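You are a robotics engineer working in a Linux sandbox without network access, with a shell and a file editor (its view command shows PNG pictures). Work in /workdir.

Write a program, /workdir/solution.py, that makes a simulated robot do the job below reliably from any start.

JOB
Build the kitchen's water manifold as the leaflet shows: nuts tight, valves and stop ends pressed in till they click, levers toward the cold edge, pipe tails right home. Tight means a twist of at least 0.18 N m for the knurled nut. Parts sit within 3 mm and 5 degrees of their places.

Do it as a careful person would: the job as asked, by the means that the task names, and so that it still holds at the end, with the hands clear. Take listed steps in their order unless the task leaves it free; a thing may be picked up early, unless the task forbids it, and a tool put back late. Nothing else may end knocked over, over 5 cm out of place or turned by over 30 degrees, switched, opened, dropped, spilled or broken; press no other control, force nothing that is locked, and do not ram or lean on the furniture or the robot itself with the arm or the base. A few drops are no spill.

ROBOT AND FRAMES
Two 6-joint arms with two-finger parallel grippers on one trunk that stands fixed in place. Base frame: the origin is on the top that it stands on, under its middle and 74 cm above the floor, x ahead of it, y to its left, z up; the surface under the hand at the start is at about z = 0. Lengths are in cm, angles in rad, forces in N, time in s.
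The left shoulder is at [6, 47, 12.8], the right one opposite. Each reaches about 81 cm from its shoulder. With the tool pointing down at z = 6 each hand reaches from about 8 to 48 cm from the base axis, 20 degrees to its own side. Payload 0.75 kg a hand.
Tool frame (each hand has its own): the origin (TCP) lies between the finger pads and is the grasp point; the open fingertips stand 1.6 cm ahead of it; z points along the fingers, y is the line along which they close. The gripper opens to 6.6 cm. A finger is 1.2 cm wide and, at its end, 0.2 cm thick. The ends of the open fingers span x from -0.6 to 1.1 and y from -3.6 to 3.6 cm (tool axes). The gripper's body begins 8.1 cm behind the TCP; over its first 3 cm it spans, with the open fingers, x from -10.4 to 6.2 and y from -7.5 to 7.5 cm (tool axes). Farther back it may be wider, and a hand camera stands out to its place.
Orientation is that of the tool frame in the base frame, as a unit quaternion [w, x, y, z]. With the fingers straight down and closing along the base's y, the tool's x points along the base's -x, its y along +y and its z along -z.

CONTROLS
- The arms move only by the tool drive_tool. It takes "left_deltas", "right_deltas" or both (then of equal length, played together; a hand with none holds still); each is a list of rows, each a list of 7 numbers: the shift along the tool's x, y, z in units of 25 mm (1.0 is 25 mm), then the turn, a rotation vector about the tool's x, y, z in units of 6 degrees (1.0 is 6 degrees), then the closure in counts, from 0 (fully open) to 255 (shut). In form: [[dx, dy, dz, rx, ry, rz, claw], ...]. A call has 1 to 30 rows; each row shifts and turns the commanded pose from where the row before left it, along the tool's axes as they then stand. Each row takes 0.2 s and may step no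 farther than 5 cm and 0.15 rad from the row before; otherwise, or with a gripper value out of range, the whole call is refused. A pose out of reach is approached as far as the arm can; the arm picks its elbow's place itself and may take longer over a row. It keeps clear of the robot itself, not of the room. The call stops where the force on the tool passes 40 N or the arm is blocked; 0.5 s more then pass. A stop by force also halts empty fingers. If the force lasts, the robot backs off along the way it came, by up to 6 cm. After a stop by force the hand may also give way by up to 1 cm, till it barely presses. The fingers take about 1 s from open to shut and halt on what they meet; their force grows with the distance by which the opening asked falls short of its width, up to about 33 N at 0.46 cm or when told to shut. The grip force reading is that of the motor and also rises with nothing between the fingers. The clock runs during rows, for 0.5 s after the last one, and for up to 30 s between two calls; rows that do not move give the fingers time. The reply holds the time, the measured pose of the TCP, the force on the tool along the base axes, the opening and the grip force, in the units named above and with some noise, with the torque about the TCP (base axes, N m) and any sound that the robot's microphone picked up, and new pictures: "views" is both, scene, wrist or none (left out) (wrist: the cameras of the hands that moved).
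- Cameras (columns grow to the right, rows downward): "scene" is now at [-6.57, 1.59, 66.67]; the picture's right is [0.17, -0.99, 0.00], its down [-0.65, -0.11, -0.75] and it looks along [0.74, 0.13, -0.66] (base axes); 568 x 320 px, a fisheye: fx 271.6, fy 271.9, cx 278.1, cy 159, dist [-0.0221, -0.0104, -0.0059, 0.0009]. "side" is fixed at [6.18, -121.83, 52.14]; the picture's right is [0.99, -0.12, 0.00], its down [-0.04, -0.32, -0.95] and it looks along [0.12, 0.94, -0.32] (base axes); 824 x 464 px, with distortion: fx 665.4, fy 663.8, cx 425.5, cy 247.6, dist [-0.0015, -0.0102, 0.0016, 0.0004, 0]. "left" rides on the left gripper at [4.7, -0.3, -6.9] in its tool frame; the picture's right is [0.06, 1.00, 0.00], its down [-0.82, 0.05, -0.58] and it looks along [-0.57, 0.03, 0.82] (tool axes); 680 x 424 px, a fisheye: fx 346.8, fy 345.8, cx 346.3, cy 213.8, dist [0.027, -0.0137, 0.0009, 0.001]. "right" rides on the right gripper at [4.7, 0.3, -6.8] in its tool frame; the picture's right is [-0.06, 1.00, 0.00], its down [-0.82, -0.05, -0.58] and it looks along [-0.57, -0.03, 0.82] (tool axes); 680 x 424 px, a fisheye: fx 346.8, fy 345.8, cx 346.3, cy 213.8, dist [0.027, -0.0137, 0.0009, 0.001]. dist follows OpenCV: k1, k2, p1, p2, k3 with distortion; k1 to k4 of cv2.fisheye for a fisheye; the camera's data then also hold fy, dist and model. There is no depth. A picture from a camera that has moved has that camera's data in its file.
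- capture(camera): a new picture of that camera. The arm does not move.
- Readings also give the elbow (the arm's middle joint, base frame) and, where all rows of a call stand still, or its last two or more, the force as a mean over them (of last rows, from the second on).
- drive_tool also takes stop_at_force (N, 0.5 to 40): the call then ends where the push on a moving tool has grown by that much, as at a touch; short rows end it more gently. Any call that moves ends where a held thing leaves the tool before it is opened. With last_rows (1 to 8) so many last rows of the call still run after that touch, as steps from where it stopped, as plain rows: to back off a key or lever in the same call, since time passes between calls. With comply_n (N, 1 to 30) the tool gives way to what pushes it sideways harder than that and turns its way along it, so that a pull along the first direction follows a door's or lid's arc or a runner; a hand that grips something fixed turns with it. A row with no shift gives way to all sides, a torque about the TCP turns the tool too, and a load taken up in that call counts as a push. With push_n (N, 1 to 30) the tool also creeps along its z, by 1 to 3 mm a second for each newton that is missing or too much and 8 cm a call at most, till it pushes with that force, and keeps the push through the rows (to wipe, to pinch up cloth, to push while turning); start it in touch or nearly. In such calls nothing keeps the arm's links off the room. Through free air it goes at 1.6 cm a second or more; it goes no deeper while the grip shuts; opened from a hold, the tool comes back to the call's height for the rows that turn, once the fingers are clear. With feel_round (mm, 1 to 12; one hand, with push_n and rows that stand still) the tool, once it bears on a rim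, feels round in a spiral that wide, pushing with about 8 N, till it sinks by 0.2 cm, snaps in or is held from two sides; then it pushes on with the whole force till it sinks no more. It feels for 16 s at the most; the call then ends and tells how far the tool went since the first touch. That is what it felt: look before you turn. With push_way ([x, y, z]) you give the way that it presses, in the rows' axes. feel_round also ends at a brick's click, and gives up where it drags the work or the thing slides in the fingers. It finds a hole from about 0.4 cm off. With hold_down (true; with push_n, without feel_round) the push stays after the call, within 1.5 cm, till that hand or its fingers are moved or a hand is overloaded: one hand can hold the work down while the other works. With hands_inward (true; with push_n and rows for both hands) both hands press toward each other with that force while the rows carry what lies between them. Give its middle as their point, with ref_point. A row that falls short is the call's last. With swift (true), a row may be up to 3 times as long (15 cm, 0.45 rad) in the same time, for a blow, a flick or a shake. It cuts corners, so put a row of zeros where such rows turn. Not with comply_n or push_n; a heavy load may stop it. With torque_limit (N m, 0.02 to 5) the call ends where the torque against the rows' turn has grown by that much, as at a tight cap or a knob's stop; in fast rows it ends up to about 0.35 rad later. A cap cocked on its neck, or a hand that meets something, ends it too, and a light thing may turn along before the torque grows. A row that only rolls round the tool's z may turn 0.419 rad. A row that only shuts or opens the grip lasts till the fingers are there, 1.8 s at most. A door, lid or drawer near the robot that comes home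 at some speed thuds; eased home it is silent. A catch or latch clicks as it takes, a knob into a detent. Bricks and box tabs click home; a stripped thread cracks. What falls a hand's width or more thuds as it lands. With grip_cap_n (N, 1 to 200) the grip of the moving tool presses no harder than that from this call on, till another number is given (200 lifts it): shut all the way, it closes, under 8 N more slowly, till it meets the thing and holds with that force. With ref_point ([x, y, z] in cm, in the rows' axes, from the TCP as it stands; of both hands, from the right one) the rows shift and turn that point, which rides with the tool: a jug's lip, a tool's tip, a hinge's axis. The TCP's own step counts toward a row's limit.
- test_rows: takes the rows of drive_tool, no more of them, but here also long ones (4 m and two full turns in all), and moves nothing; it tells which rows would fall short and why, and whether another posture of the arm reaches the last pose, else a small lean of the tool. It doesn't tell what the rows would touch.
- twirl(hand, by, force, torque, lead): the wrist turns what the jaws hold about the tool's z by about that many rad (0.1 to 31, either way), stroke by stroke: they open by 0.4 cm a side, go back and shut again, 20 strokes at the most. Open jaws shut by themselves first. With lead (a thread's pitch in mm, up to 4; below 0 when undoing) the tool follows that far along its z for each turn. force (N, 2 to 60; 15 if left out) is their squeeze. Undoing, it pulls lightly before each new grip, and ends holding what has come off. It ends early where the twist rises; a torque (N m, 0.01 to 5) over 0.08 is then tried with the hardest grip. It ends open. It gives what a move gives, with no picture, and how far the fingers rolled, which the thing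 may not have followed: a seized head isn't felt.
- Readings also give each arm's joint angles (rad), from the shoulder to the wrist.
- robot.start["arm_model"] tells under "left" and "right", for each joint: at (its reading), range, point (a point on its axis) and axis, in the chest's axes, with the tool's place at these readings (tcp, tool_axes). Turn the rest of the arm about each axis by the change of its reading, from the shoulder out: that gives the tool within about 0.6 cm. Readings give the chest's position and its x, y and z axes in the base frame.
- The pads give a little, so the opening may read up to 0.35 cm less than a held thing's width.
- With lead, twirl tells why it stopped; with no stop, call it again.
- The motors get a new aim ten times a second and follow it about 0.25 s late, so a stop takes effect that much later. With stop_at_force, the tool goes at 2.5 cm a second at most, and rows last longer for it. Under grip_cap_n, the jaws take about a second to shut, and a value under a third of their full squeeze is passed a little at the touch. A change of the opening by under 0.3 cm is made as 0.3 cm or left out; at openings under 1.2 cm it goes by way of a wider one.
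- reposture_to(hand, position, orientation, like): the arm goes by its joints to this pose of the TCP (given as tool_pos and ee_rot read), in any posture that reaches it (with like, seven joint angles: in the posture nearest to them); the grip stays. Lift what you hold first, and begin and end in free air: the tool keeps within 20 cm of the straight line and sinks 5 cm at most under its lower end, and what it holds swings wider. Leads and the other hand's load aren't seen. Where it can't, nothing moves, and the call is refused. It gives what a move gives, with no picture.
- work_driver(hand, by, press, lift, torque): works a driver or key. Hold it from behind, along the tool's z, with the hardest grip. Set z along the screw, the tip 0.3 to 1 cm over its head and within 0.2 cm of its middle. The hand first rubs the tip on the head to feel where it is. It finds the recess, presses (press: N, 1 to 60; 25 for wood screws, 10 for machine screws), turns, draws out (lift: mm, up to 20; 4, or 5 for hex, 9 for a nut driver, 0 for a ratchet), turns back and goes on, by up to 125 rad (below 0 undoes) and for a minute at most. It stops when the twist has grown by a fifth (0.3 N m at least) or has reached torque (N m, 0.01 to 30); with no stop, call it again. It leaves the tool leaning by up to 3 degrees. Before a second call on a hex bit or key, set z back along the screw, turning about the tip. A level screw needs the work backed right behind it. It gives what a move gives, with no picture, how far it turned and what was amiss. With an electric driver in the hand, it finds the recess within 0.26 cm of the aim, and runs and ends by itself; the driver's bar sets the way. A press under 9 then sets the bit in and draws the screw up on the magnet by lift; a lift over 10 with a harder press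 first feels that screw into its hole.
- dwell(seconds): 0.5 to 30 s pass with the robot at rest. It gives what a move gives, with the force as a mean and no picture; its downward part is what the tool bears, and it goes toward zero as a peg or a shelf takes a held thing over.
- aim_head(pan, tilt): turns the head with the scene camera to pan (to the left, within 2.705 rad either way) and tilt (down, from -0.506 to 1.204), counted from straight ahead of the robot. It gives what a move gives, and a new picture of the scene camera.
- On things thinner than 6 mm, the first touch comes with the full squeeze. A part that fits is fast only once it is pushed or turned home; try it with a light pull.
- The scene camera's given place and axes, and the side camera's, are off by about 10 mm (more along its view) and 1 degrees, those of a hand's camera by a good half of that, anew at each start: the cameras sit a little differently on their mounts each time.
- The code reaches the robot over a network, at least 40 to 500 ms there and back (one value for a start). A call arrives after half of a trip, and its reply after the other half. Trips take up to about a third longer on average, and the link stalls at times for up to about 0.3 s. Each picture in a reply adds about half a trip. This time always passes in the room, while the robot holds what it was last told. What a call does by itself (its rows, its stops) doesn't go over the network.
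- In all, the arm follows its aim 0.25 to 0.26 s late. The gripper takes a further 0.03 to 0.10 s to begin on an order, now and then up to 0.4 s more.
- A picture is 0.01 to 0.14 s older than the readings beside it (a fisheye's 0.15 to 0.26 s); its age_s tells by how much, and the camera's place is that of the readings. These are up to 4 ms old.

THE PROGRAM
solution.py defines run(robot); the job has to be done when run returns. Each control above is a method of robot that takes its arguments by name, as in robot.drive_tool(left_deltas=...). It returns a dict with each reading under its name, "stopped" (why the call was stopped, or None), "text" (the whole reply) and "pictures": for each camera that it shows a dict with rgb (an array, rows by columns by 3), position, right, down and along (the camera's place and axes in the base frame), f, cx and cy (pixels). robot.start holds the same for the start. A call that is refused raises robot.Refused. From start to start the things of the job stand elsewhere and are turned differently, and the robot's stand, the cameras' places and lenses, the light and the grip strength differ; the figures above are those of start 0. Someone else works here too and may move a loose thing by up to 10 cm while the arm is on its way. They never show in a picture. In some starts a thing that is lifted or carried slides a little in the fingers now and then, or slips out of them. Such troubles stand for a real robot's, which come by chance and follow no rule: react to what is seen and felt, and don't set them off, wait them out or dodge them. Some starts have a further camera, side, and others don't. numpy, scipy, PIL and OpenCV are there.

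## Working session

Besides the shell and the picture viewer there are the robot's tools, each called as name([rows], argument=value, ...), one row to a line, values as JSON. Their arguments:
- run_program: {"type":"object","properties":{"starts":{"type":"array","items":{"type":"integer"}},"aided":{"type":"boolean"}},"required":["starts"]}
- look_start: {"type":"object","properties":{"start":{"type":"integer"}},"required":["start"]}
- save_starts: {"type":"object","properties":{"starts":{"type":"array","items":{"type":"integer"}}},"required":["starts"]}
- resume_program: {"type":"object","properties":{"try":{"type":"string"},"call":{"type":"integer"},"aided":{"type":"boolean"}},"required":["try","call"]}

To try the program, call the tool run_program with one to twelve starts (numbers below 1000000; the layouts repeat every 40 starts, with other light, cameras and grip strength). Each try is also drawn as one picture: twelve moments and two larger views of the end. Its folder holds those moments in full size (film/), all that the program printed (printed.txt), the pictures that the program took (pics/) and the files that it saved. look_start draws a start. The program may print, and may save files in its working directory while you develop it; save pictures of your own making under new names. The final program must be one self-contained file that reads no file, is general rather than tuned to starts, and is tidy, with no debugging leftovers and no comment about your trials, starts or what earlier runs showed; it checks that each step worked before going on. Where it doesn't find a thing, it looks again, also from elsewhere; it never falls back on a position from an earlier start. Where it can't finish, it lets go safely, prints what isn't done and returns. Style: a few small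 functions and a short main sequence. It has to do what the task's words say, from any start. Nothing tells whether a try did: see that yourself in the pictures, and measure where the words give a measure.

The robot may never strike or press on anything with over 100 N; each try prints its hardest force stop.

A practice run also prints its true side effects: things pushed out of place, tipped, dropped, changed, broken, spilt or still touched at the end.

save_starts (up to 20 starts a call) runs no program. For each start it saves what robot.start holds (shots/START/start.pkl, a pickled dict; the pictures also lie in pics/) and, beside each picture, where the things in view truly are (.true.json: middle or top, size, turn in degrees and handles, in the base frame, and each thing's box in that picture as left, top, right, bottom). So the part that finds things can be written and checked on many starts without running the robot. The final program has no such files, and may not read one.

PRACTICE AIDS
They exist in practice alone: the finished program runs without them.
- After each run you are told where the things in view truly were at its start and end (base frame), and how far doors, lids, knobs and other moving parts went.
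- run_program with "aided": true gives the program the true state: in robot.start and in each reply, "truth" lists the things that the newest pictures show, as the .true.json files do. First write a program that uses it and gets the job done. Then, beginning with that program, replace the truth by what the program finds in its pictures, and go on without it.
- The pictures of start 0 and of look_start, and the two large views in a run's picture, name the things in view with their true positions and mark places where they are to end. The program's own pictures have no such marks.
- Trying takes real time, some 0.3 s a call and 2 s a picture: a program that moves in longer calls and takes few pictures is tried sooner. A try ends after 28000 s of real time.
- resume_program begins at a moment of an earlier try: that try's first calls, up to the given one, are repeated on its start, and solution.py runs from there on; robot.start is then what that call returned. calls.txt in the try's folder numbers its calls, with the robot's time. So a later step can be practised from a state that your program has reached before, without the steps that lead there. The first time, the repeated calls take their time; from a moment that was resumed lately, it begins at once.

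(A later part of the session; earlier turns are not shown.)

```bash
cd /workdir && cat src/j_moves.py
```

```text
# ---------------------------------------------------------------- moves

SLIPS = [shift(x, 0, z) @ turn(y=angle * DEG) for x, z in ((0, 0), (0.7, 0), (-0.7, 0), (0, 0.7), (0, -0.7))
         for angle in range(-48, 49, 12)]
TRIES = [(0, 0), (0, 0), (0.16, 0), (-0.16, 0), (0, 0.14), (0, -0.14), (0.32, 0), (-0.32, 0)]


def bulk(arm):
    """Points of the hand and of what it holds, in the tool's frame."""
    points = hand_points(round(arm.opening * 2) / 2)
    return np.vstack([points, apply(inv(arm.hold), KINDS[arm.held.name].points)]) if arm.held else points


def travel(bench, arm, goal, **options):
    """Goes to the goal, or as little above it as need be, by a short way that keeps clear of everything."""
    def lifted(pose, height, hub=None):
        x, y, z = pose[:3, 3]
        return arm.within_reach(shift(*np.subtract(hub or (x, y), (x, y)), max(0, height - z)) @ pose)

    def price(path):
        poses = np.array([arm.pose_at(q) for q in path])
        headroom = relief.headroom(points @ poses[:, :3, :3].swapaxes(1, 2) + poses[:, None, :3, 3], 1.8).min(1)
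        return len(path) + 10 * np.maximum(0, 1.5 - headroom).sum() + 500 * max(0, -0.05 - arm.room(poses).min())

    relief, points, start = Relief(bench.obstacles(arm.held)), bulk(arm), arm.pose_at(arm.aim)
    goal = arm.within_reach(goal)
    goal = lifted(goal, goal[2, 3] + min(6, 0.7 - relief.headroom(apply(goal, points), 0.6).min()))
    arm.align()
    arm.trim = np.zeros(6)
    paths = [arm.path([lifted(start, height), *(lifted(end, height, hub) for end in (start, goal) if hub),
                       lifted(goal, height), goal])
             for hub in (None, (30, 18 * arm.sign)) for height in (0, 12, 15, 18, 21, 24, 28)]
    note("  travel", arm.side, goal[:3, 3], np.argmin([price(p) for p in paths]), min(map(price, paths)))
    arm.follow(min(paths, key=price), **options)


def look(bench, arm, goal):
    travel(bench, arm, goal, rest=2, views="wrist")
    return View(arm)


def check_hold(bench, arm, view):
    """Learns from the view how the held part sits in the fingers, in which it may have slid or swung. Returns whether
    it has done so. A small shift along the line of sight alone is not believed, as one view tells distance poorly."""
    pad, part = arm.pose @ shift(*PAD), arm.held
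    seen = best_fit(part, view, bench.things(part), (0.01, 0.04, 0.02, 0.3, 0.05, 0.3), pad,
                    pad @ SLIPS @ inv(pad) @ part.pose, 0.33 if part.name == "nut" else 0.55)
    slip = gap(pad, seen.pose @ inv(part.pose) @ pad)
    note("  held", seen.support, seen.seen, slip / U)
    sight, moved = unit(middle(part) - view.pose[:3, 3]), middle(seen) - middle(part)
    if norm(np.cross(moved, sight)) < 0.15 and norm(moved) < 0.5:
        seen.pose = shift(*-(moved @ sight) * sight) @ seen.pose
    part.pose = seen.pose @ lever_turn(seen, view, bench.things(part))
    arm.hold = inv(part.pose) @ arm.pose
    return norm(slip[:3]) > 5 * DEG or norm(slip[3:]) > 0.6


def from_cold_edge(bench, valve):
    """A view of a seated valve in which its lever shows against its body."""
    ahead = heading(bench.plate.pose[:, 1])
    ways = np.array(list(product((0, -0.35, 0.35), (0, -0.25, 0.25), (0, 0.25, 0.5))))
    goals = np.array([facing(middle(valve), ahead + swing, 0.15 - back, 17, roll, 0.34 + back) for swing, roll, back in ways])
    prices = abs(ways).sum(1) + Relief(bench.obstacles()).crowding(goals, hand_points(FULL_OPENING))
    prices = np.array([prices + 10 * np.maximum(0, 0.15 - arm.room(goals)) + 0.3 * arm.at_home() for arm in bench.arms])
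    side, way = np.unravel_index(prices.argmin(), prices.shape)
    note("  cold edge", side, ways[way], prices.min())
    take_turn(bench, bench.arms[side])
    travel(bench, bench.arms[side], goals[way])
    bench.arms[side].grip(FULL_OPENING, views="wrist")
    return View(bench.arms[side])


def survey(bench):
    """Looks over the whole bench, after repeated mishaps from other places than before."""
    views = []
    for arm in bench.arms:
        arm.grip(FULL_OPENING)
        for lookout in LOOKOUTS[arm.side]:
            spots = lookout + np.random.uniform(-1, 1, (20, 3)) * (7, 7, 50) * (bench.failures > 1)
            goals = [arm.within_reach(facing(np.array([x, y, 0]), azimuth * DEG, 0.1, 34)) for x, y, azimuth in spots]
            views.append(look(bench, arm, max(goals, key=lambda goal: min(arm.room(goal), 0.15))))
        travel(bench, arm, arm.home)
    bench.recognise(views)


def way_up(tool):
    """The steepest way along the pads."""
    return unit(UP - tool[2, 1] * tool[:3, 1])


def aloof(tool):
    """A pose that is clear of a part between the fingers, and has it in view."""
    return shift(*2.5 * way_up(tool)) @ tool @ shift(z=-6.5)


def grasp(arm, part, hold, way):
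    """Comes to the part against the way and grips it."""
    tool, width = part.pose @ hold["pose"], hold["width"]
    arm.grip(width + SPARE)
    arm.settle(shift(*2.5 * way) @ tool, way, 0.12)
    arm.move(tool, pace=0.5)
    short = way @ (arm.pose - tool)[:3, 3]
    if short > 0.12:
        arm.move(shift(*-short * way) @ tool)
    miss = gap(tool, arm.pose)
    arm.grip(0)
    note("  gripped", arm.opening, miss / U, gap(tool, arm.pose) / U)
    if abs(arm.opening + 0.1 - width) > 0.4:
        arm.grip(max(width, arm.opening) + SPARE)
        raise Mishap(f"the fingers missed the {part.name}")
    arm.held, arm.hold, arm.width = part, hold["pose"] @ step(miss * (0, 1, 0, 1, 0, 1)), width


def release(arm, way):
    arm.bear(0)
    arm.held = None
    arm.grip(arm.width + SPARE)
    arm.move(shift(*way) @ arm.pose_at(arm.aim), pace=1.0)


def take_turn(bench, arm):
    """Sends the other arm home."""
    idle = other(bench, arm)
    if not idle.at_home():
        travel(bench, idle, idle.home)


def lookalikes(part):
    """Poses in which a part may truly rest when it seems from afar to rest as it does, and the support that rules them out."""
    if part.name in ("nut", "stop end"):
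        spins = [np.eye(4), turn(x=np.pi), *(turn(z=yaw) @ turn(y=np.pi / 2) for yaw in turns(30))]
        return [shift(*middle(part) + (x, y, 0)) @ spin @ shift(z=-part.high[2] / 2)
                for spin in spins for x, y in product((-0.4, 0.4), repeat=2)], 0.7
    poses = [part.pose @ shift(x) for x in np.arange(-part.high[0], part.high[0] + 0.1, 1.2)]
    return poses + [part.pose @ overturned(2.3)] * (part.name == "clamp"), 0.88


def spot(bench, arm, part, hold):
    """Looks at the part from where the hand is about to take it, and learns how it truly rests."""
    take_turn(bench, arm)
    arm.grip(hold["width"] + 2.5)
    view, seat = look(bench, arm, aloof(part.pose @ hold["pose"])), bench.seat_of(part)
    seen = best_fit(part, view, bench.things(part), (0.03, 0.03, 0.01 if seat else 0.2, 0.6, 0.6, 0.12),
                    shift(*middle(part)), *() if seat else lookalikes(part))
    note("  spot", part.name, seen.support, seen.seen, gap(shift(*middle(part)), seen.pose @ inv(part.pose) @ shift(*middle(part))) / U)
    if seen.support < 0.42 or norm(middle(seen) - middle(part)) > 1.5:
        raise Mishap(f"the {part.name} is not where it was")
    part.pose = seen.pose if seat else seen.pose @ lever_turn(seen, view, bench.things(part))


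def pick(route, arm, hold):
    """Grips the part and lifts it, unless it is one that is screwed or pushed in and has entered its seat.
    Returns False instead if a close look shows that the hold is much worse than planned."""
    part, planned = route.part, route.effort(arm, route.part.pose[None], hold[None])
    spot(route.bench, arm, part, hold)
    if route.effort(arm, part.pose[None], hold[None]) > planned + 1.2 + route.whim:
        note("  replan", planned, route.effort(arm, part.pose[None], hold[None]))
        return False
    seat = route.bench.seat_of(part)
    grasp(arm, part, hold, way_up(part.pose @ hold["pose"]))
    if not seat or seat.step < NUTS:
        arm.move(shift(z=2.5) @ part.pose @ arm.hold, pace=0.6)
    return True


def hand_over(bench, giver, hub, hold):
    part, taker = giver.held, other(bench, giver)
    take_turn(bench, giver)
    if check_hold(bench, giver, look(bench, giver, hub @ giver.hold)):
        return
    taker.grip(hold["width"] + 2.5)
    travel(bench, taker, part.pose @ hold["pose"] @ shift(z=-12))
    taker.move(part.pose @ hold["pose"] @ shift(z=-6), rest=2, views="wrist")
    view, others = View(taker), [Thing("fingers", fingers(giver.opening), giver.pose)]
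    seen = fit(part, [view], others, [0.03] * 3 + [0.5] * 3, 1.0)
    note("  offered", seen.support, seen.seen, gap(part.pose, seen.pose) / U)
    part.pose = seen.pose @ lever_turn(seen, view, others)
    grasp(taker, part, hold, -(part.pose @ hold["pose"])[:3, 2])
    release(giver, -9 * giver.pose[:3, 2])
    travel(bench, giver, giver.home)


def sink(arm, goal, force):
    """Lets the hand down toward the goal till it sticks and bears this force, or is pushed aside. It goes by steps
    and, once it meets resistance, by pressing. Returns its height above the goal."""
    start, height, stride = arm.pose, arm.pose[2, 3] - goal[2, 3], 0.55
    while height > -0.8 and norm((arm.pose - start)[:2, 3]) < 0.45 and arm.press <= force + 10:
        if arm.press:
            arm.bear(arm.press)
        else:
            arm.glide(arm.joints_for(shift(z=height - stride) @ goal))
        before, height = height, arm.pose[2, 3] - goal[2, 3]
        stuck = before - height < 0.1
        note("  lower", float(arm.press), gap(goal @ inv(arm.hold), arm.held.pose) / U if arm.held else gap(goal, arm.pose) / U, arm.force, "snap" * arm.clicked)
        if stuck and arm.force[2] > force:
            break
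        if arm.press:
            arm.press += 4 * stuck
        elif arm.force[2] > (7 if stuck else 12) or stride > 1.2:
            arm.aim, arm.press = arm.joints, 8
        else:
            stride += 0.25 * stuck
    return height


def shove(arm, goal):
    """Presses straight down, harder step by step, till there is a click."""
    for force in range(19, 41, 3):
        if arm.clicked or norm(arm.force) > 34 or arm.pose[2, 3] < goal[2, 3] - 0.7:
            break
        arm.bear(force)
        note("  poke", float(arm.press), (arm.pose - goal)[:3, 3], arm.force, arm.clicked, "held" * bool(arm.held))


def withstands_pull(arm):
    """Tells whether the held part stays down under a light pull."""
    arm.bear(0)
    limit = arm.pose[2, 3] + 0.4
    for _ in range(2):
        if arm.pose[2, 3] < limit:
            arm.bear(-8)
            note("  pull", arm.pose[2, 3] - limit + 0.4, arm.force)
    stays = arm.pose[2, 3] < limit
    arm.bear(0)
    return stays


def take_aim(bench, arm, place, site):
    """Checks the hold and the site in the newest picture; returns where the place truly is."""
    view = View(arm)
    if check_hold(bench, arm, view):
        raise Mishap(f"the {arm.held.name} has slid in the fingers")
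    return bench.centred(bench.locate(site, view) @ place, site, view) if site else place


def confirm_entry(bench, arm, place, short):
    """Makes sure that a part has gone down into its bore with the hand, and has not given way in the fingers."""
    if arm.held.name in PEG_FEET and not arm.clicked:
        arm.grip(0, views="wrist")
        if check_hold(bench, arm, View(arm)):
            miss = gap(place, arm.held.pose)
            if norm(miss[:2]) > 0.2 or miss[5] > short + 0.3:
                raise Mishap(f"the {arm.held.name} has given way in the fingers")


def enter(bench, arm, place, site, force, short):
    """Brings the held part down to its place in the site, the things that are to take it, till it is at most
    this much short of it. It aims anew whenever it lands on a rim. Returns the true place."""
    entry = max(0, -Relief(bench.obstacles(arm.held)).headroom(apply(place, KINDS[arm.held.name].points), 0.45).min())
    look(bench, arm, shift(z=entry + 1) @ place @ arm.hold @ shift(-1.5, 0, -3.5))
    place = take_aim(bench, arm, place, site)
    arm.move(shift(z=entry + 2.7) @ place @ arm.hold, pace=1.5)
    for offset in TRIES:
        arm.move(shift(z=entry + 0.8) @ place @ arm.hold, pace=0.6, rest=1, views="wrist")
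        place = take_aim(bench, arm, place, site)
        aside = shift(*turn(z=heading(arm.pose[:, 0]))[:2, :2] @ offset)
        goal = aside @ place @ arm.hold
        arm.settle(shift(z=entry + 0.7) @ goal, UP, 0.08, inv(arm.hold)[:3, 3])
        if -0.8 < sink(arm, goal, force) < short:
            confirm_entry(bench, arm, place, short)
            return aside @ place
        arm.bear(0)
        arm.move(shift(z=max(1.5, goal[2, 3] + entry + 0.8 - arm.pose[2, 3])) @ arm.pose, pace=0.6)
    raise Mishap(f"the {arm.held.name} does not go in")


def set_aside(bench, arm, place):
    part = arm.held
    place = enter(bench, arm, place, [bench.rack] if part.name in PEG_FEET else [], 7, 0.7)
    release(arm, 2.5 * way_up(arm.pose))
    part.pose = place
    arm.move(arm.pose_at(arm.aim) @ shift(z=-5))


def lay_down(bench, arm):
    """Lets go of the held part just above a bare spot of the bench, with as much room round it as can be had."""
    tool, relief = hand_pose((0, 0, 0), 0), Relief(bench.obstacles(arm.held))
    tool[2, 3] = 0.3 - apply(tool, bulk(arm))[:, 2].min()
    for margin in 6, 3, 1.5:
        goals = bench.bare_spots(apply(tool, bulk(arm)), relief, margin) @ tool
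        if arm.room(goals).max(initial=0) > 0.1:
            goal = goals[arm.room(goals).argmax()]
            travel(bench, arm, shift(z=3) @ goal)
            arm.move(goal, pace=0.5)
            break
    release(arm, 6 * UP)


def carry(bench, part, targets):
    """Gets the part into a hand that can bring it to one of the targets; returns that arm and target."""
    for _ in range(8):
        route = Route(bench, part, targets)
        cost, *plan = route.plan()
        if cost == np.inf:
            break
        arm, hold, place, taken = plan
        note("plan", part.name, cost, arm.side, "lean", place is None or np.arccos(-(place @ hold["pose"])[2, 2]) / DEG, place is None or place[:3, 3], taken is not None)
        if arm.held is not part and not pick(route, arm, hold):
            continue
        if place is None:
            lay_down(bench, arm)
        elif taken is not None:
            hand_over(bench, arm, place, taken)
        elif norm(place[:3, 3] - targets[0, :3, 3]) > 0.1:
            set_aside(bench, arm, place)
        else:
            return arm, place
    raise Mishap(f"the {part.name} is out of reach")
```

```bash
cd /workdir && cat src/g_kinds.py src/h_bench.py src/i_plan.py
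```

```text
# ---------------------------------------------------------------- kinds of parts

HOLD = np.dtype([("pose", float, (4, 4)), ("width", float), ("price", float)])
SPARE, PAD = 1.0, (0.3, 0, 0.9)
ROUND, ENDS = turns(15), turns(180)
FROM_ABOVE = np.array([0, 8, -8, 16, -16, 24, -24, 32, -32, 42, -42]) * DEG
FROM_ASIDE = np.array([90, -90, 75, -75, 105, -105]) * DEG
FROM_BELOW = [np.pi]
PEG_FEET = {"red valve": 1.2, "blue valve": 1.2, "stop end": 1.2, "pipe": 0.8}


def lying(radius, length, roll=0):
    return shift(z=radius) @ turn(y=np.pi / 2) @ turn(z=roll) @ shift(z=-length / 2)


def overturned(height):
    return shift(z=height) @ turn(x=np.pi)


def pinches(point, width, azimuths, leans, pad=PAD, price=0):
    """Holds that bring a place on the pads to a point of the part: the tool's pose in the part's frame, the width
    and a price. Leaning back costs extra, as the part then hides its seat from the camera."""
    return [(hand_pose(point, azimuth, lean) @ inv(shift(*pad)), width, price + 0.6 * (-1 < lean < -0.2))
            for azimuth in azimuths for lean in leans]


class Kind:
    """A part's shape and number, the turns that leave it the same, the ways to hold it, and the ways it may rest:
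    each of these is a pose with marks and yaws for search()."""

    def __init__(self, name, solids, count, symmetry, pinches, rests):
        self.name, self.solids, self.count, self.pinches, self.rests = name, solids, count, pinches, rests
        self.symmetry = np.array([turn(z=angle) for angle in symmetry])
        self.points = skin(solids, 0.8)

    @cached_property
    def holds(self):
        shape = Thing(self.name, self.solids, np.eye(4))
        return np.array([(pose, width, price) for pose, width, price in self.pinches
                         if all(shape.distance(apply(pose, hand_points(width + spare))).min() > 0.08
                                for spare in (0.4, SPARE))], HOLD)


def manifold_kind(name, colour):
    return Kind(name, manifold(colour), 1, [0],
                [hold for x in (0, -1.5, 1.5, -3, 3) for hold in pinches((x, 0, 1), 2.6, ENDS, FROM_ABOVE, price=abs(x) / 3)],
                [(shift(z=0.6), [(colour, 4.7), (colour, 2.3), ("brass", 2)], turns(3))])


def valve_kind(colour):
    over_lever = [end + angle * DEG for end in ENDS for angle in (-24, -12, 0, 12, 24)]
    return Kind(colour + " valve", valve(colour), 3, [0],
                pinches((0, 0, 4.4), 2.6, ROUND, FROM_ABOVE)
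                + [hold for z in (2.8, 5.75) for hold in pinches((0, 0, z), 2.6, ROUND, FROM_ASIDE)]
                + pinches((0, -0.5, 3), 3.6, over_lever, FROM_ASIDE, (0.3, 0, 0.6))
                + pinches((0, 0, 0.3), 1.5, ROUND, [*FROM_ASIDE[:2], *FROM_BELOW]),
                [(shift(z=1.2), [(colour, 7.1), ("white", 5.8)], turns(15))]
                + [(lying(1.3, 6, roll * DEG), [(colour, 1.3), ("white", 0.7)], turns(10)) for roll in (20, 160)])


KINDS = {kind.name: kind for kind in (
    manifold_kind("hot manifold", "red"), manifold_kind("cold manifold", "blue"), valve_kind("red"), valve_kind("blue"),
    Kind("clamp", clamp(), 2, ENDS,
         [hold for x in (0, -1.5, 1.5) for hold in pinches((x, 0, 1.15), 2.0, ENDS, FROM_ABOVE, price=abs(x) / 4)]
         + [hold for x in (-4, 4) for hold in pinches((x, 0, 1.15), 2.0, ENDS, FROM_ABOVE, (0.3, 0, 1.25), 1.2)]
         + [hold for x in (-3, 3) for hold in pinches((x, 0, 1.15), 2.0, ENDS, FROM_BELOW, (0.4, 0, 1.4))],
         [(shift(z=0.4), [("white", 1.79)], turns(5, 180)), (overturned(1.8), [("white", 0.89)], turns(5, 180))]),
    Kind("nut", nut(), 2, ROUND,
         pinches((0, 0, 1.05), 2.4, ROUND, [0, *FROM_ASIDE[:2], *FROM_BELOW], (0.2, 0, 0.95)),
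         [(shift(z=0.4), [("black", 1.5)], [0]), (overturned(2), [("black", 1)], [0]),
          (lying(1.5, 2.1), [("black", 1.5)], turns(20))]),
    Kind("stop end", stop_end(), 2, ROUND,
         pinches((0, 0, 2.35), 2.4, ROUND, [*FROM_ABOVE, *FROM_ASIDE[:2]])
         + pinches((0, 0, 0.4), 1.5, ROUND, [*FROM_ASIDE[:2], *FROM_BELOW]),
         [(shift(z=1.2), [("black", 4.1)], [0]), (overturned(3), [("black", 1.4)], [0]),
          (lying(1.2, 4), [("black", 1.2)], turns(20))]),
    Kind("pipe", pipe(), 6, ROUND,
         [hold for z in (4.3, 5.2) for hold in pinches((0, 0, z), 1.5, ROUND, FROM_ABOVE[FROM_ABOVE > -0.2], price=z / 3 - 1.4)]
         + pinches((0, 0, 2.5), 1.5, ROUND, FROM_ASIDE, (0.3, 0, 1.05)),
         [(shift(z=0.8), [("copper", 7.7), ("copper", 5), ("copper", 3)], [0]),
          (lying(0.75, 7), [("copper", 0.75)], turns(10, 180))]))}


# ---------------------------------------------------------------- the bench and what is on it

# A seat's place is given on the plate. A part that is let down into it with the force may stop this much short.
# It is home when it looks no more than this much too high or, where no such height is given, when it has clicked.
NUTS, PUSH_FITS = 3, 4
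Seat = namedtuple("Seat", "step name x y z yaw force short high")
SEATS = ([Seat(1, name, 0, y, FLOOR, 0, 6, 0.55, 0.28) for name, y in (("hot manifold", ROW), ("cold manifold", -ROW))]
         + [Seat(2, "clamp", x, 0, 3.1, np.pi / 2, 7, 0.5, 0.42) for x in (-STUD, STUD)]
         + [Seat(3, "nut", x, 0, 4.5, 0, 7, 1.4, 0.72) for x in (-STUD, STUD)]
         + [Seat(4, name, x, y, 4.28, 0, 12, 0.8, None)
            for name, y in (("red valve", ROW), ("blue valve", -ROW)) for x in PORTS[:3]]
         + [Seat(5, "stop end", PORTS[3], y, 4.28, 0, 12, 0.8, None) for y in (ROW, -ROW)]
         + [Seat(6, "pipe", x, y, 8.3, 0, 7, 0.8, 0.3) for y in (ROW, -ROW) for x in PORTS[:3]])

AREA = ((8, 56), (-60, 64))
LOOKOUTS = {"left": [(43, 50, -90), (29, 53, -90), (32, 40, -90), (32, 27, -80), (24, 12, -55), (32, 4, -20),
                     (29, 34, -20), (42, 43, 0)],
            "right": [(27, -48, 85), (27, -35, 90), (27, -22, 80), (24, -6, 60), (32, -12, -30), (25, -24, 35), (29, -40, 10)]}
ROBOT = ([rod(4.7, (0, 4.5)), rod(3.7, (0, 11))]
         + [block((-20, 2 - k / 2), (-1.9, 1.9), (0, 12 + 1.5 * k)) for k in range(20)]
         + [rod(radius, (0, top), at=shift(6, y)) for y in (47, -47) for radius, top in ((10.3, 2), (9.3, 14), (5, 40))])
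TRAY_AND_LEAFLET = ([block((11, 32), (-17, 13), (0, 7)), block((14, 30), (-15, 11), (7, 11))]
                    + [block((17.5 + x, 40), (16, 51), (0, 1.43 * (x + 1))) for x in range(14)])


def middle(thing):
    return apply(thing.pose, (thing.low + thing.high) / 2)


def upright(thing):
    return thing.pose[2, 2] > 0.9


def best_views(views, point, count=3):
    def worth(view):
        return view.sample(view.pixels(point[None, None]), view.clear)[0, 0] * unit(point - view.pose[:3, 3])[2] ** 6
    return sorted(views, key=worth, reverse=True)[:count]


def collides(thing, others):
    """Whether the core of the thing is in one of the others, or the core of one of those in it."""
    return any(b.distance(apply(a.pose, np.linspace(a.low, a.high, 11)[3:8])).min() < 0.1
               for near in others for a, b in ((thing, near), (near, thing)))


class Bench:
    """What is known of the things on the bench."""

    def __init__(self, arms):
        self.arms, self.failures = arms, 0
        self.fixtures = [Thing("robot", ROBOT, np.eye(4))]
        self.plate, self.rack, self.loose, self.fitted = None, None, [], {}

    def assembly(self):
        return [self.plate, *self.fitted.values()]

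    def things(self, *but):
        return [thing for thing in [*self.assembly(), self.rack, *self.loose] if thing and thing not in but]

    def obstacles(self, *but):
        return self.things(*but) + self.fixtures

    def missing(self, name):
        return KINDS[name].count - sum(thing.name == name for thing in self.things())

    def seat_pose(self, seat):
        return self.plate.pose @ shift(seat.x, seat.y, seat.z) @ turn(z=seat.yaw)

    def due_seats(self):
        """The empty seats of the leaflet's first unfinished step, those farthest from the rack's arm first."""
        empty = [seat for seat in SEATS if seat not in self.fitted]
        return sorted((seat for seat in empty if seat.step == empty[0].step),
                      key=lambda seat: -norm(self.seat_pose(seat)[:3, 3] - self.arms[1].shoulder))

    def seat_of(self, part):
        """The due seat that the part has entered, if any."""
        for seat in self.due_seats():
            offset = inv(self.seat_pose(seat)) @ part.pose
            near = norm(offset[:2, 3]) < 0.6 and offset[2, 3] < max(1.15, seat.short)
            if seat.name == part.name and offset[2, 2] > 0.98 and near:
                return seat
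        return None

    def accept(self, seat, part):
        self.loose.remove(part)
        self.fitted[seat] = part
        for arm in self.arms:
            arm.clicked = False

    def holes(self):
        return apply(self.rack.pose, np.insert(HOLES, 2, 0, 1))

    def bare_spots(self, points, relief, margin=1.5):
        """Poses on the bare bench at which the points stay clear of everything by the margin."""
        poses = [self.rack.pose @ shift(x, y) @ turn(z=yaw)
                 for x in range(-15, 16, 3) for y in range(-23, 41, 3) for yaw in turns(30)]
        return np.array([pose for pose in poses if relief.headroom(apply(pose, points), margin).min() > -0.1]).reshape(-1, 4, 4)

    def stands(self, kind, relief):
        """The poses in which a part can be set aside: in an empty hole of the rack, or on the bare bench."""
        if kind.name not in PEG_FEET:
            return self.bare_spots(kind.points, relief)
        spots = self.holes()[relief.headroom(self.holes(), 0.6) > -RACK_TOP - 0.1] + PEG_FEET[kind.name] * UP
        return np.array([shift(*spot) @ turn(z=yaw) for spot in spots for yaw in turns(30)]).reshape(-1, 4, 4)

    def may_rest(self, thing, relief):
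        if upright(thing) and thing.name in PEG_FEET:
            return norm((self.holes() - thing.pose[:3, 3]) / (1, 1, 1.8), axis=1).min() < 1.3
        heights = relief.headroom(apply(thing.pose, KINDS[thing.name].points))
        return np.median(heights) > 0 and heights.min() < 1.9

    def confirm(self, guess, views):
        """The guess fitted to the views, or None if they do not bear it out or other things hide most of it."""
        views, frame = best_views(views, middle(guess)), shift(*middle(guess))
        thing = fit(guess, views, self.things(), (0.06, 0.06, 0.3, 1, 1, 0.4), 0.67 + guess.high[0] / 30, frame)
        thing.support *= min(1, 1.6 * thing.seen / (1 + sum(len(Edges(view, thing, []).points) for view in views)))
        if thing.support < (0.38 if thing.name == "pipe" and upright(thing) else 0.5) or thing.seen < 40:
            return None
        thing.support += 0.1 * (upright(thing) and thing.name != "clamp")
        thing.pose = shift(z=max(0, -apply(thing.pose, KINDS[thing.name].points)[:, 2].min())) @ thing.pose
        return thing

    def candidates(self, kind, views, floor):
        """Parts of the kind that seem to rest at about this height. Places that are surely taken are passed over."""
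        relief = Relief(self.obstacles(*self.loose))
        for rest, marks, yaws in kind.rests:
            shape, sure = Thing(kind.name, kind.solids, shift(z=floor) @ rest), [*self.loose]
            found = search(shape, [(colour, floor + height) for colour, height in marks], views, AREA, yaws, 80)
            guesses = (guess for guess in (shape.at(pose) for _, pose in found)
                       if self.may_rest(guess, relief) and not collides(guess, sure))
            for guess in islice(guesses, kind.count + 4):
                if (thing := self.confirm(guess, views)) and self.may_rest(thing, relief):
                    if thing.support > 0.8:
                        sure.append(thing)
                    yield thing

    def expected(self, former, views):
        """Parts that are still where they were last known to rest, and parts that are in the due seats."""
        relief = Relief(self.obstacles())
        seated = [Thing(seat.name, KINDS[seat.name].solids, shift(z=height) @ self.seat_pose(seat))
                  for seat in self.due_seats() for height in (0, 0.8) if self.failures]
        for guess in former + seated:
            thing = self.confirm(guess, views)
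            if thing and (self.seat_of(thing) or guess in former and self.may_rest(thing, relief)):
                yield thing

    def find_plate(self, views):
        """Follows the plate, with all that is on it, if it was moved."""
        def attempt(pose):
            return fit(whole.at(pose), best_views(views, pose[:3, 3], 2), [], (0.003, 0.003, 0.1, 1, 1, 0.1))

        whole = joined(self.assembly())
        if attempt(whole.pose).support < 0.4:
            area = [(centre - 14, centre + 14) for centre in whole.pose[:2, 3]]
            marks = PLATE_MARKS + [("brass", 2.7)] * bool(self.fitted)
            poses = [whole.pose] + [pose for _, pose in search(whole.at(np.eye(4)), marks, views, area, turns(3), 4)]
            self.displace(self.assembly(), max(map(attempt, poses), key=lambda seen: seen.support).pose)

    def find_rack(self, views):
        shape = Thing("rack", rack(), np.eye(4))
        found = search(shape, [("hole", RACK_TOP + 0.01)], views, ((12, 44), (-48, -8)), np.arange(-20, 21, 2) * DEG, 1)
        if not found:
            raise Mishap("the rack is not to be seen")
        if not self.rack:
            self.fixtures.append(Thing("tray and leaflet", TRAY_AND_LEAFLET, found[0][1]))
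        self.rack = shape.at(found[0][1])

    def recognise(self, views):
        """Takes the best-supported candidates that do not overlap as the loose parts."""
        self.find_plate(views)
        self.find_rack(views)
        former, self.loose = self.loose, []
        for floor in 0, RACK_TOP, 4:
            found = [thing for kind in KINDS.values() if self.missing(kind.name)
                     for thing in self.candidates(kind, views, floor)]
            for thing in sorted([*found, *self.expected(former, views)] if not floor else found, key=lambda thing: -thing.support):
                note("   cand", thing.name, thing.support, thing.seen, middle(thing), thing.pose[2, 2])
                rivals = self.loose if self.seat_of(thing) else self.things(self.rack, self.plate)
                if self.missing(thing.name) and not collides(thing, rivals) and self.confirm(thing, views):
                    self.loose.append(thing)
        note("SURVEY missing", {name: self.missing(name) for name in KINDS if self.missing(name)})

    def displace(self, things, pose):
        """Moves the things, as one, so that the first has this pose; returns that motion."""
        motion = pose @ inv(things[0].pose)
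        for thing in things:
            thing.pose = motion @ thing.pose
        return motion

    def locate(self, things, view):
        """Moves the things, which rest on the bench as one, to where the view shows them, as far as it shows that
        surely; returns the motion."""
        whole = joined(things)
        seen = best_fit(whole, view, self.things(*things), (0.003, 0.003, 0.03, 0.5, 0.5, 0.1), whole.pose)
        sure = np.linalg.solve(seen.certainty + np.diag([1, 1, 1, 600, 600, 1]), seen.certainty @ gap(whole.pose, seen.pose))
        note("  locate", whole.name, seen.support, seen.seen, gap(whole.pose, seen.pose) / U, sure[3:5])
        if seen.support < 0.35 and seen.seen > 15:
            raise Mishap(f"the {whole.name} is not where it was")
        return self.displace(things, whole.pose @ step(sure))

    def centred(self, place, site, view):
        """The place, moved into line with the bore that is to take the part, if the view shows one there."""
        bores = [(apply(thing.pose, solid.middle), thing, solid) for thing in site for solid in thing.solids
                 if solid.colour == "hole" and solid.radius > 0.7]
        for centre, host, bore in bores:
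            aside = (place[:3, 3] - centre) * (1, 1, 0)
            if norm(aside) < 0.8:
                rim = [solid for solid in host.solids if solid.distance(bore.middle) < 0.25]
                mouth = Thing("mouth", rim, shift(*aside) @ host.pose)
                behind = [Thing("host", [solid for solid in host.solids if solid not in rim], mouth.pose), *self.things(host)]
                seen = fit(mouth, [view], behind, (0.002, 0.002, 0.002, 0.2, 0.2, 0.02), 0.4, shift(*centre))
                note("  mouth", seen.support, seen.seen, (seen.pose - mouth.pose)[:3, 3])
                if seen.support > 0.6:
                    return shift(*apply(seen.pose, bore.middle) - centre - aside) @ place
        return place


# ---------------------------------------------------------------- planning

REGRIP, DETOUR = 2.0, 9.0
HUBS = np.array([shift(x, 0, 22) @ turn(*spin) for x in (22, 32) for spin in Rotation.random(150, 1).as_rotvec()])


def other(bench, arm):
    return bench.arms[arm is bench.arms[0]]


def jostling(*holds):
    """A price that grows as two hands with these holds come near each other, also on their way in and out."""
    price = 0
    for still, moving in holds, holds[::-1]:
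        points = np.vstack([apply(moving["pose"] @ shift(z=-back), hand_points(moving["width"] + SPARE)) for back in (0, 4, 8)])
        for solids, least, ample in (fingers(still["width"] + SPARE), 0.25, 1), (HAND_BODY, 1.8, 3.5):
            free = Thing("hand", solids, still["pose"]).distance(points).min()
            price = max(price, np.interp(free, (least, ample), (1.2, 0), left=np.inf))
    return price


class Route:
    """Prices the ways of a part to one of its targets: straight, by way of a stand on which it is gripped anew,
    and by way of the other hand. After repeated mishaps the prices vary at random, so that other ways get tried."""

    def __init__(self, bench, part, targets):
        self.bench, self.part, self.kind, self.targets = bench, part, KINDS[part.name], targets
        self.relief = Relief(bench.obstacles(part))
        self.stands = bench.stands(self.kind, self.relief)
        self.whim = 0.5 * max(0, bench.failures - 1)

    def effort(self, arm, poses, holds, in_air=False):
        """How awkward it is for the hand to have the part at each pose with each hold; infinite where it cannot."""
        tools = poses[:, None] @ holds["pose"]
        lean = np.arccos(np.clip(-tools[..., 2, 2], -1, 1))
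        if in_air:
            room = np.minimum(arm.room(tools, self.part), arm.room(tools @ shift(z=-8), self.part))
            able, costs = (room > 0.1) & (arm.sign * tools[..., 1, 2] < -0.3), 0.2 * lean
        else:
            room = np.minimum(arm.room(tools, self.part), arm.room(shift(z=2.5) @ tools, self.part))
            able, costs = (room > 0) & (lean < 0.8), lean + 3 * lean ** 2
        costs += np.interp(room, (0, 0.15, 0.35), (1.6, 0.4, 0)) + 0.02 * abs(arm.joints_for(tools)[..., 5]) + holds["price"]
        costs += self.whim * np.random.random(costs.shape)
        for width in set(holds["width"]):
            some = able & (holds["width"] == width)
            costs[some] += self.relief.crowding(tools[some], hand_points(width + SPARE))
        return np.where(able, costs, np.inf)

    @cached_property
    def stand_costs(self):
        costs = np.full(len(self.stands), np.inf)
        for arm in self.bench.arms:
            onward = self.effort(arm, self.targets, self.kind.holds).min(0)
            able = np.isfinite(onward)
            costs = np.minimum(costs, (self.effort(arm, self.stands, self.kind.holds[able]) + onward[able]).min(1, initial=np.inf))
        return costs + REGRIP

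    def set_down(self, arm, holds, by_stand):
        """For each hold the least cost to the end, and the place where the hand then sets the part down."""
        places, costs = self.targets, self.effort(arm, self.targets, holds)
        if by_stand:
            useful = np.argsort(self.stand_costs)[:150]
            places = np.concatenate([places, self.stands[useful]])
            costs = np.vstack([costs, self.effort(arm, self.stands[useful], holds) + self.stand_costs[useful, None]])
        return costs.min(0), places[costs.argmin(0)]

    @cache
    def takings(self, taker):
        onward = self.set_down(taker, self.kind.holds, True)[0]
        holds = self.kind.holds[np.isfinite(onward)]
        return holds, self.effort(taker, HUBS, holds, True) + onward[np.isfinite(onward)]

    def pass_on(self, arm, hold):
        """The least cost to the end by way of the other hand, with the hub where they meet and that hand's hold."""
        holds, costs = self.takings(other(self.bench, arm))
        costs, best = costs + self.effort(arm, HUBS, hold[None], True) + REGRIP, (np.inf, None, None)
        for k in np.argsort(costs.min(0)):
            hub = costs[:, k].argmin()
            if costs[hub, k] < best[0]:
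                best = min(best, (costs[hub, k] + jostling(hold, holds[k]), HUBS[hub], holds[k]), key=lambda way: way[0])
        return best

    def cheapest(self, offers):
        """Of the offers, each an arm with holds and their costs so far, the best: its cost, arm and hold,
        where to bring the part, and the other hand's hold if that is to take it there."""
        best = (np.inf,)
        for regrips in 0, 1:
            for arm, holds, costs in offers:
                if len(holds) and best[0] > regrips * REGRIP + costs.min():
                    onward, places = self.set_down(arm, holds, regrips > 0)
                    k = (costs + onward).argmin()
                    best = min(best, (costs[k] + onward[k], arm, holds[k], places[k], None), key=lambda plan: plan[0])
        for arm, holds, costs in offers:
            for k in np.argsort(costs)[:12]:
                if best[0] > 2 * REGRIP + costs[k]:
                    onward, hub, taken = self.pass_on(arm, holds[k])
                    best = min(best, (costs[k] + onward, arm, holds[k], hub, taken), key=lambda plan: plan[0])
        return best

    def plan(self):
        """The best plan for the part as it rests or is held. Where it has no other, it names no place:
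        the part is then to be laid down somewhere else first."""
        offers = [(arm, np.array([(arm.hold, arm.width, 0)], HOLD), np.zeros(1))
                  for arm in self.bench.arms if arm.held is self.part]
        for arm in [] if offers else self.bench.arms:
            costs = self.effort(arm, self.part.pose[None], self.kind.holds)[0]
            offers.append((arm, self.kind.holds[np.isfinite(costs)], costs[np.isfinite(costs)]))
        detours = [(DETOUR + costs.min(), arm, holds[costs.argmin()], None, None) for arm, holds, costs in offers if len(holds)]
        return min(self.cheapest(offers), *detours, (np.inf,), key=lambda plan: plan[0])
```

```bash
cd /workdir && cat dev/n.sh; grep -E "RESULT|MISHAP|^[0-9]+ plan|SURVEY|STOP" runs/031_start182/notes.txt | cut -c1-150 | head -60
```

```text
#!/bin/bash
# n.sh RUN FIRST LAST [exclude-regex]
awk -v a=$2 -v b=$3 '$1>=a && $1<=b' /workdir/runs/$1/notes.txt | grep -v -E "cand|settle|travel| cal |${4:-zzzz}" | sed -E 's/ +/ /g; s/\[ /[/g' | cut -c1-${W:-150}
66 SURVEY missing {'nut': 1}
66 plan cold manifold 0.24 left lean 0.0 [29.53  7.33  1.4 ] False
118 RESULT cold manifold 0 -4.0 0.73 217 [ 0.1   0.76  0.02 -0.13  0.02 -0.19]
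118 plan hot manifold 0.07 left lean 0.16 [25.95  0.16  1.4 ] False
168 RESULT hot manifold 0 4.0 0.84 216 [-0.1   0.42 -0.11 -0.08 -0.03 -0.16]
168 plan clamp 0.07 left lean 0.36 [18.03  8.48  3.18] False
196 RESULT clamp 10.8 0 0.85 49 [-0.01 -0.07 -0.39 -0.01  0.02 -0.05]
196 plan clamp 0.46 left lean 8.15 [37.53 -1.08  3.08] False
233 RESULT clamp -10.8 0 0.86 61 [-0.05  0.26 -0.51  0.15  0.22  0.23]
233 plan nut 0.04 left lean 0.89 [18.11  8.6   4.7 ] False
338   STOP stopped in row 8 (left hand): the torque grew by the amount asked; the [18.1   8.45  6.93]
351   STOP stopped in row 3 (left hand): the torque grew by the amount asked; the [17.99  8.46  6.81]
368 RESULT nut 10.8 0 0.68 48 [-0.18 -0.13 -0.23  0.09  0.05  0.04]
368 MISHAP no nut is to be had
411 SURVEY missing {}
411 plan nut 2.92 right lean 28.33 [22.  0. 22.] True
419 MISHAP the fingers missed the nut
462 SURVEY missing {}
462 plan nut 3.66 left lean 54.99 [32.  0. 22.] True
493 plan nut 0.05 right lean 1.48 [37.61 -0.97  4.34] False
507 MISHAP the nut slipped out of the fingers
550 SURVEY missing {}
550 plan nut 3.83 right lean 43.88 [22.  0. 22.] True
558 MISHAP the fingers missed the nut
601 SURVEY missing {'nut': 1}
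601 MISHAP no nut is to be had
641 SURVEY missing {'nut': 1}
641 MISHAP no nut is to be had
684 SURVEY missing {}
684 plan nut 4.22 right lean 91.19 [22.  0. 22.] True
687 plan nut 4.56 right lean 28.33 [22.  0. 22.] True
697 plan nut 4.09 right lean 45.26 [22.  0. 22.] True
713 plan nut 0.14 left lean 5.71 [37.38 -0.9   4.49] False
715 MISHAP the nut has slid in the fingers
719 plan nut 2.43 left lean 42.28 [37.38 -0.9   4.49] False
724 MISHAP the left arm does not reach its place
774 SURVEY missing {'nut': 1}
774 MISHAP no nut is to be had
```

```bash
cd /workdir && cat src/c_parts.py; sed -n 1,121p src/b_shapes.py
```

```text
# ---------------------------------------------------------------- the parts, each in its own frame

def fingers(opening):
    solids = []
    for side in (1, -1):
        tip = [(0.93, -0.03, 1.6), (-0.1, -0.03, 1.6), (0.93, 0.15, 1.5), (-0.1, 0.15, 1.5)]
        waist = [(1.44, 1.6, -1.4), (-1.25, 0.31, -1.4), (1.3, 0.0, -1.4), (-1.0, 1.6, -1.4)]
        root = [(2.5, 4.2, -6.2), (-3.1, 0.85, -6.2), (2.0, 0.6, -6.2), (-2.5, 4.2, -6.2)]
        for corners, sharp in ((tip + waist, True), (waist + root, False)):
            solids.append(Solid([(x, side * (opening / 2 + y), z) for x, y, z in corners], "black", sharp))
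    return solids


HAND_BODY = [block((-3.5, 3.5), (-7.5, 7.5), (-11, -8.1)), block((3, 6.2), (-2, 2), (-11, -5.5)),
             block((-10.4, -3.5), (-3, 3), (-14, -10.3)), rod(4.5, (-24, -11), sides=8)]


@cache
def hand_points(opening):
    return np.vstack([skin(fingers(opening)[::2], 0.6), skin(fingers(opening)[1::2], 1.2), skin(HAND_BODY, 2.5)])


PORTS, ROW, STUD, FLOOR = (-7.2, -2.4, 2.4, 7.2), 4.0, 10.8, 1.4


def plate():
    solids = [block((-13.5, 13.5), (-8.5, 8.5), (0, 0.8), "white", False)]
    for side, colour in ((1, "red"), (-1, "blue")):
        solids += [block((-8.5, 8.5), side * np.array(ys), (0.8, 0.82), colour) for ys in ((2.6, 5.4), (6.7, 8.1))]
        solids.append(rod(0.3, (0.8, 5.4), "white", False, shift(x=side * STUD), 8))
        for xs in (9.6, 12.1), (-12.1, -9.6):
            solids += [block(xs, side * (ROW + np.array(ys)), (0.8, top), "black", False)
                       for ys, top in (((-2, -1.35), 2.8), ((-1.35, 1.35), FLOOR), ((1.35, 2), 2.8))]
        solids += [block(xs, side * (ROW + np.array([-2, 2])), (0.8, top), "black", False)
                   for xs, top in (((-12.5, -12.1), 1.7), ((12.1, 12.5), 2.8))]
    return solids


def manifold(colour):
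    section = [(a * y, 1.3 + b * z) for a in (1, -1) for b in (1, -1) for y, z in ((1.3, 0.87), (0.87, 1.3))]
    along = shift(z=1.3) @ turn(y=np.pi / 2) @ turn(z=np.pi / 6)
    solids = [Solid([(x, y, z) for x in (-12, 12) for y, z in section], "brass"),
              rod(0.75, (-13.2, -12), "brass", False, along, 8), rod(1.3, (-15.25, -13.2), colour, True, along, 6)]
    for x in PORTS:
        solids += [rod(1.19, (3.85, 4.3), colour, True, shift(x)), rod(1.05, (2.6, 3.85), "brass", False, shift(x), 12),
                   rod(0.79, (4.3, 4.31), "hole", False, shift(x), 8)]
    return solids


def clamp():
    solids = [block((-5.8, 5.8), (-1, 1), (1.38, 1.4), "white"), block((-5.8, 5.8), (-1, 1), (0.92, 1.38)),
              block((-5.4, 5.4), (-1, 1), (0.9, 0.92), "white"), rod(0.35, (1.4, 1.41), "hole"), rod(0.35, (0.89, 0.9), "hole")]
    for xs in (-5.8, -5.4), (5.4, 5.8):
        solids += [block(xs, (-1, 1), (0.02, 0.92)), block(xs, (-1, 1), (0, 0.02), "white")]
    return solids


def nut():
    return [rod(1.245, (0.5, 1.6), "black"), rod(0.7, (0, 0.5), "black"), rod(0.31, (1.6, 1.61), "hole"),
            rod(0.31, (-0.01, 0), "hole")]


LEVER = [block((-0.35, 0.35), (-2.35, -1.8), (2.15, 4.75), "white"), block((-0.35, 0.35), (-1.8, -1.2), (2.5, 3.3), "white", False)]


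def valve(colour):
    return [rod(0.75, (0, 1.5), "white"), rod(1.27, (1.5, 5.4), colour), rod(1.32, (5.4, 5.85), "white"),
            rod(1.27, (5.85, 6), colour), rod(0.79, (6, 6.01), "hole"), *LEVER]


def stop_end():
    return [rod((1.19, 1.19, 1.09), (1.4, 2.9, 3), "black"), rod((0.6, 0.75, 0.75), (0, 0.15, 1.4), "black")]


def pipe():
    return [rod(0.755, (0, 7), "copper"), rod(0.65, (7, 7.01), "hole"), rod(0.65, (-0.01, 0), "hole")]


HOLES, RACK_TOP = [(6.4 * i, 5.4 * k) for i in range(-1, 2) for k in range(-2, 3) if (i, k) != (1, -2)], 2.5


def rack():
    return ([block((-9.6, 9.6), (-13.5, 13.5), (0, RACK_TOP)), block((-10, 10), (-13.8, 13.8), (0, 0.8))]
            + [rod(0.85, (RACK_TOP, RACK_TOP + 0.02), "hole", True, shift(*hole), 16) for hole in HOLES])


# ---------------------------------------------------------------- shapes

COLOURS = {"red": (200, 45, 45), "blue": (45, 85, 170), "copper": (165, 75, 35), "brass": (190, 140, 30),
           "white": (200, 200, 200), "black": (45, 45, 45), "hole": (5, 5, 5), "wood": (200, 165, 115)}


class Solid:
    """A convex piece of a thing. Its outline is sought in the pictures unless it is not sharp."""

    def __init__(self, corners, colour=None, sharp=True):
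        self.corners, self.colour, self.sharp = np.array(corners, float), colour, sharp and colour is not None
        self.faces = np.unique(ConvexHull(self.corners).equations.round(5), axis=0)
        self.middle = self.corners.mean(0)
        self.radius = norm(self.corners - self.middle, axis=1).max()

    def distance(self, points):
        return (points @ self.faces[:, :3].T + self.faces[:, 3]).max(-1)

    def entry(self, eye, rays):
        """How far each ray runs before it meets the solid."""
        near = np.flatnonzero(norm(np.cross(rays, self.middle - eye), axis=1) < self.radius)
        slope = rays[near] @ self.faces[:, :3].T + 1e-12
        run = -(self.faces[:, :3] @ eye + self.faces[:, 3]) / slope
        enter, leave = np.where(slope < 0, run, 0).max(1), np.where(slope > 0, run, np.inf).min(1)
        out = np.full(len(rays), np.inf)
        out[near] = np.where(enter < leave, enter, np.inf)
        return out

    def outline(self, eye, spacing):
        """Points on the outline as seen from the eye, and the outward normals there."""
        look = unit(self.middle - eye)
        offsets = self.corners - eye
        if (offsets @ look).min() < 0.1:
            return np.zeros((0, 3)), np.zeros((0, 3))
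        flat = offsets @ np.linalg.svd(look[None])[2][1:].T / (offsets @ look)[:, None]
        ring = cv2.convexHull(flat.astype(np.float32), returnPoints=False).ravel()
        first, second = self.corners[ring], self.corners[np.roll(ring, -1)]
        across = np.cross(unit(first - eye), unit(second - eye))
        run = np.r_[0, np.cumsum(norm(across, axis=1))]
        side, share = np.divmod(np.interp(np.arange(spacing / 2, run[-1], spacing), run, np.arange(len(run))), 1)
        side = side.astype(int)
        normals = unit(across * -np.sign(across @ look)[:, None])
        return first[side] + share[:, None] * (second - first)[side], normals[side]


def block(xs, ys, zs, colour=None, sharp=True):
    return Solid([(x, y, z) for x in xs for y in ys for z in zs], colour, sharp)


def rod(radius, zs, colour=None, sharp=True, at=np.eye(4), sides=24):
    """A round solid, with one radius or with one for each height."""
    angles = np.arange(sides) * 2 * np.pi / sides
    return Solid(apply(at, [(r * np.cos(a), r * np.sin(a), z) for a in angles for r, z in np.broadcast(radius, zs)]),
                 colour, sharp)


class Thing:
    def __init__(self, name, solids, pose):
        self.name, self.solids, self.pose = name, solids, pose
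        corners = np.vstack([solid.corners for solid in solids])
        self.low, self.high = corners.min(0), corners.max(0)

    def at(self, pose):
        return Thing(self.name, self.solids, pose)

    def distance(self, points, colour=None):
        local = apply(inv(self.pose), points)
        return np.min([s.distance(local) for s in self.solids if colour in (None, s.colour)], axis=0)


def skin(solids, spacing):
    """Points all over the solids, about this far apart."""
    points = [solid.corners for solid in solids]
    for corners in points[:]:
        pairs = corners[ConvexHull(corners).simplices[:, [[0, 1], [1, 2], [2, 0]]].reshape(-1, 2)]
        points += [np.linspace(a, b, 2 + int(norm(b - a) / spacing)) for a, b in pairs]
    points = np.vstack(points)
    return points[np.unique(np.round(points / spacing), axis=0, return_index=True)[1]]


def joined(things):
    """The things as one, in the frame of the first."""
    first = things[0]
    return Thing(first.name, [Solid(apply(inv(first.pose) @ thing.pose, solid.corners), solid.colour, solid.sharp)
                              for thing in things for solid in thing.solids], first.pose)


class Relief:
    """The height of whatever stands on the bench, cell by cell."""
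    CELL, CORNER, SIZE = 0.15, np.float32([-20, -75]), (640, 1000)

    def __init__(self, things):
        self.tops = {0: np.zeros(self.SIZE[::-1], np.float32)}
        pieces = [apply(thing.pose, solid.corners) for thing in things for solid in thing.solids]
        for corners in sorted(pieces, key=lambda corners: corners[:, 2].max()):
            cv2.fillConvexPoly(self.tops[0], cv2.convexHull(self.cells(corners)), corners[:, 2].max())

    def cells(self, points):
        return np.clip((points[..., :2] - self.CORNER) / self.CELL, 0, np.float32(self.SIZE) - 1).astype(np.int32)

    def headroom(self, points, margin=0):
        """How high each point is above the highest thing within the margin."""
        if margin not in self.tops:
            size = 2 * round(margin / self.CELL) + 1
            self.tops[margin] = cv2.dilate(self.tops[0], cv2.getStructuringElement(cv2.MORPH_ELLIPSE, (size, size)))
        cells = self.cells(points)
        return points[..., 2] - self.tops[margin][cells[..., 1], cells[..., 0]]

    def crowding(self, tools, points):
        """A price for each tool pose, which grows as the tool's points come near to things."""
        prices, points = np.zeros(len(tools)), np.float32(points)
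        for chunk in np.array_split(np.arange(len(tools)), 1 + len(tools) // 500):
            placed = points @ np.float32(tools[chunk, :3, :3].swapaxes(1, 2)) + np.float32(tools[chunk, None, :3, 3])
            placed[..., 2] += 0.15 + 0.15 * np.minimum(points[:, 2], 0)
            for margin, price in (0.9, 0.15), (0.6, 0.4), (0.3, 1.2), (0.15, 3), (0, np.inf):
                near = self.headroom(placed, margin).min(1) < 0
                chunk, placed = chunk[near], placed[near]
                prices[chunk] = price
        return prices
```

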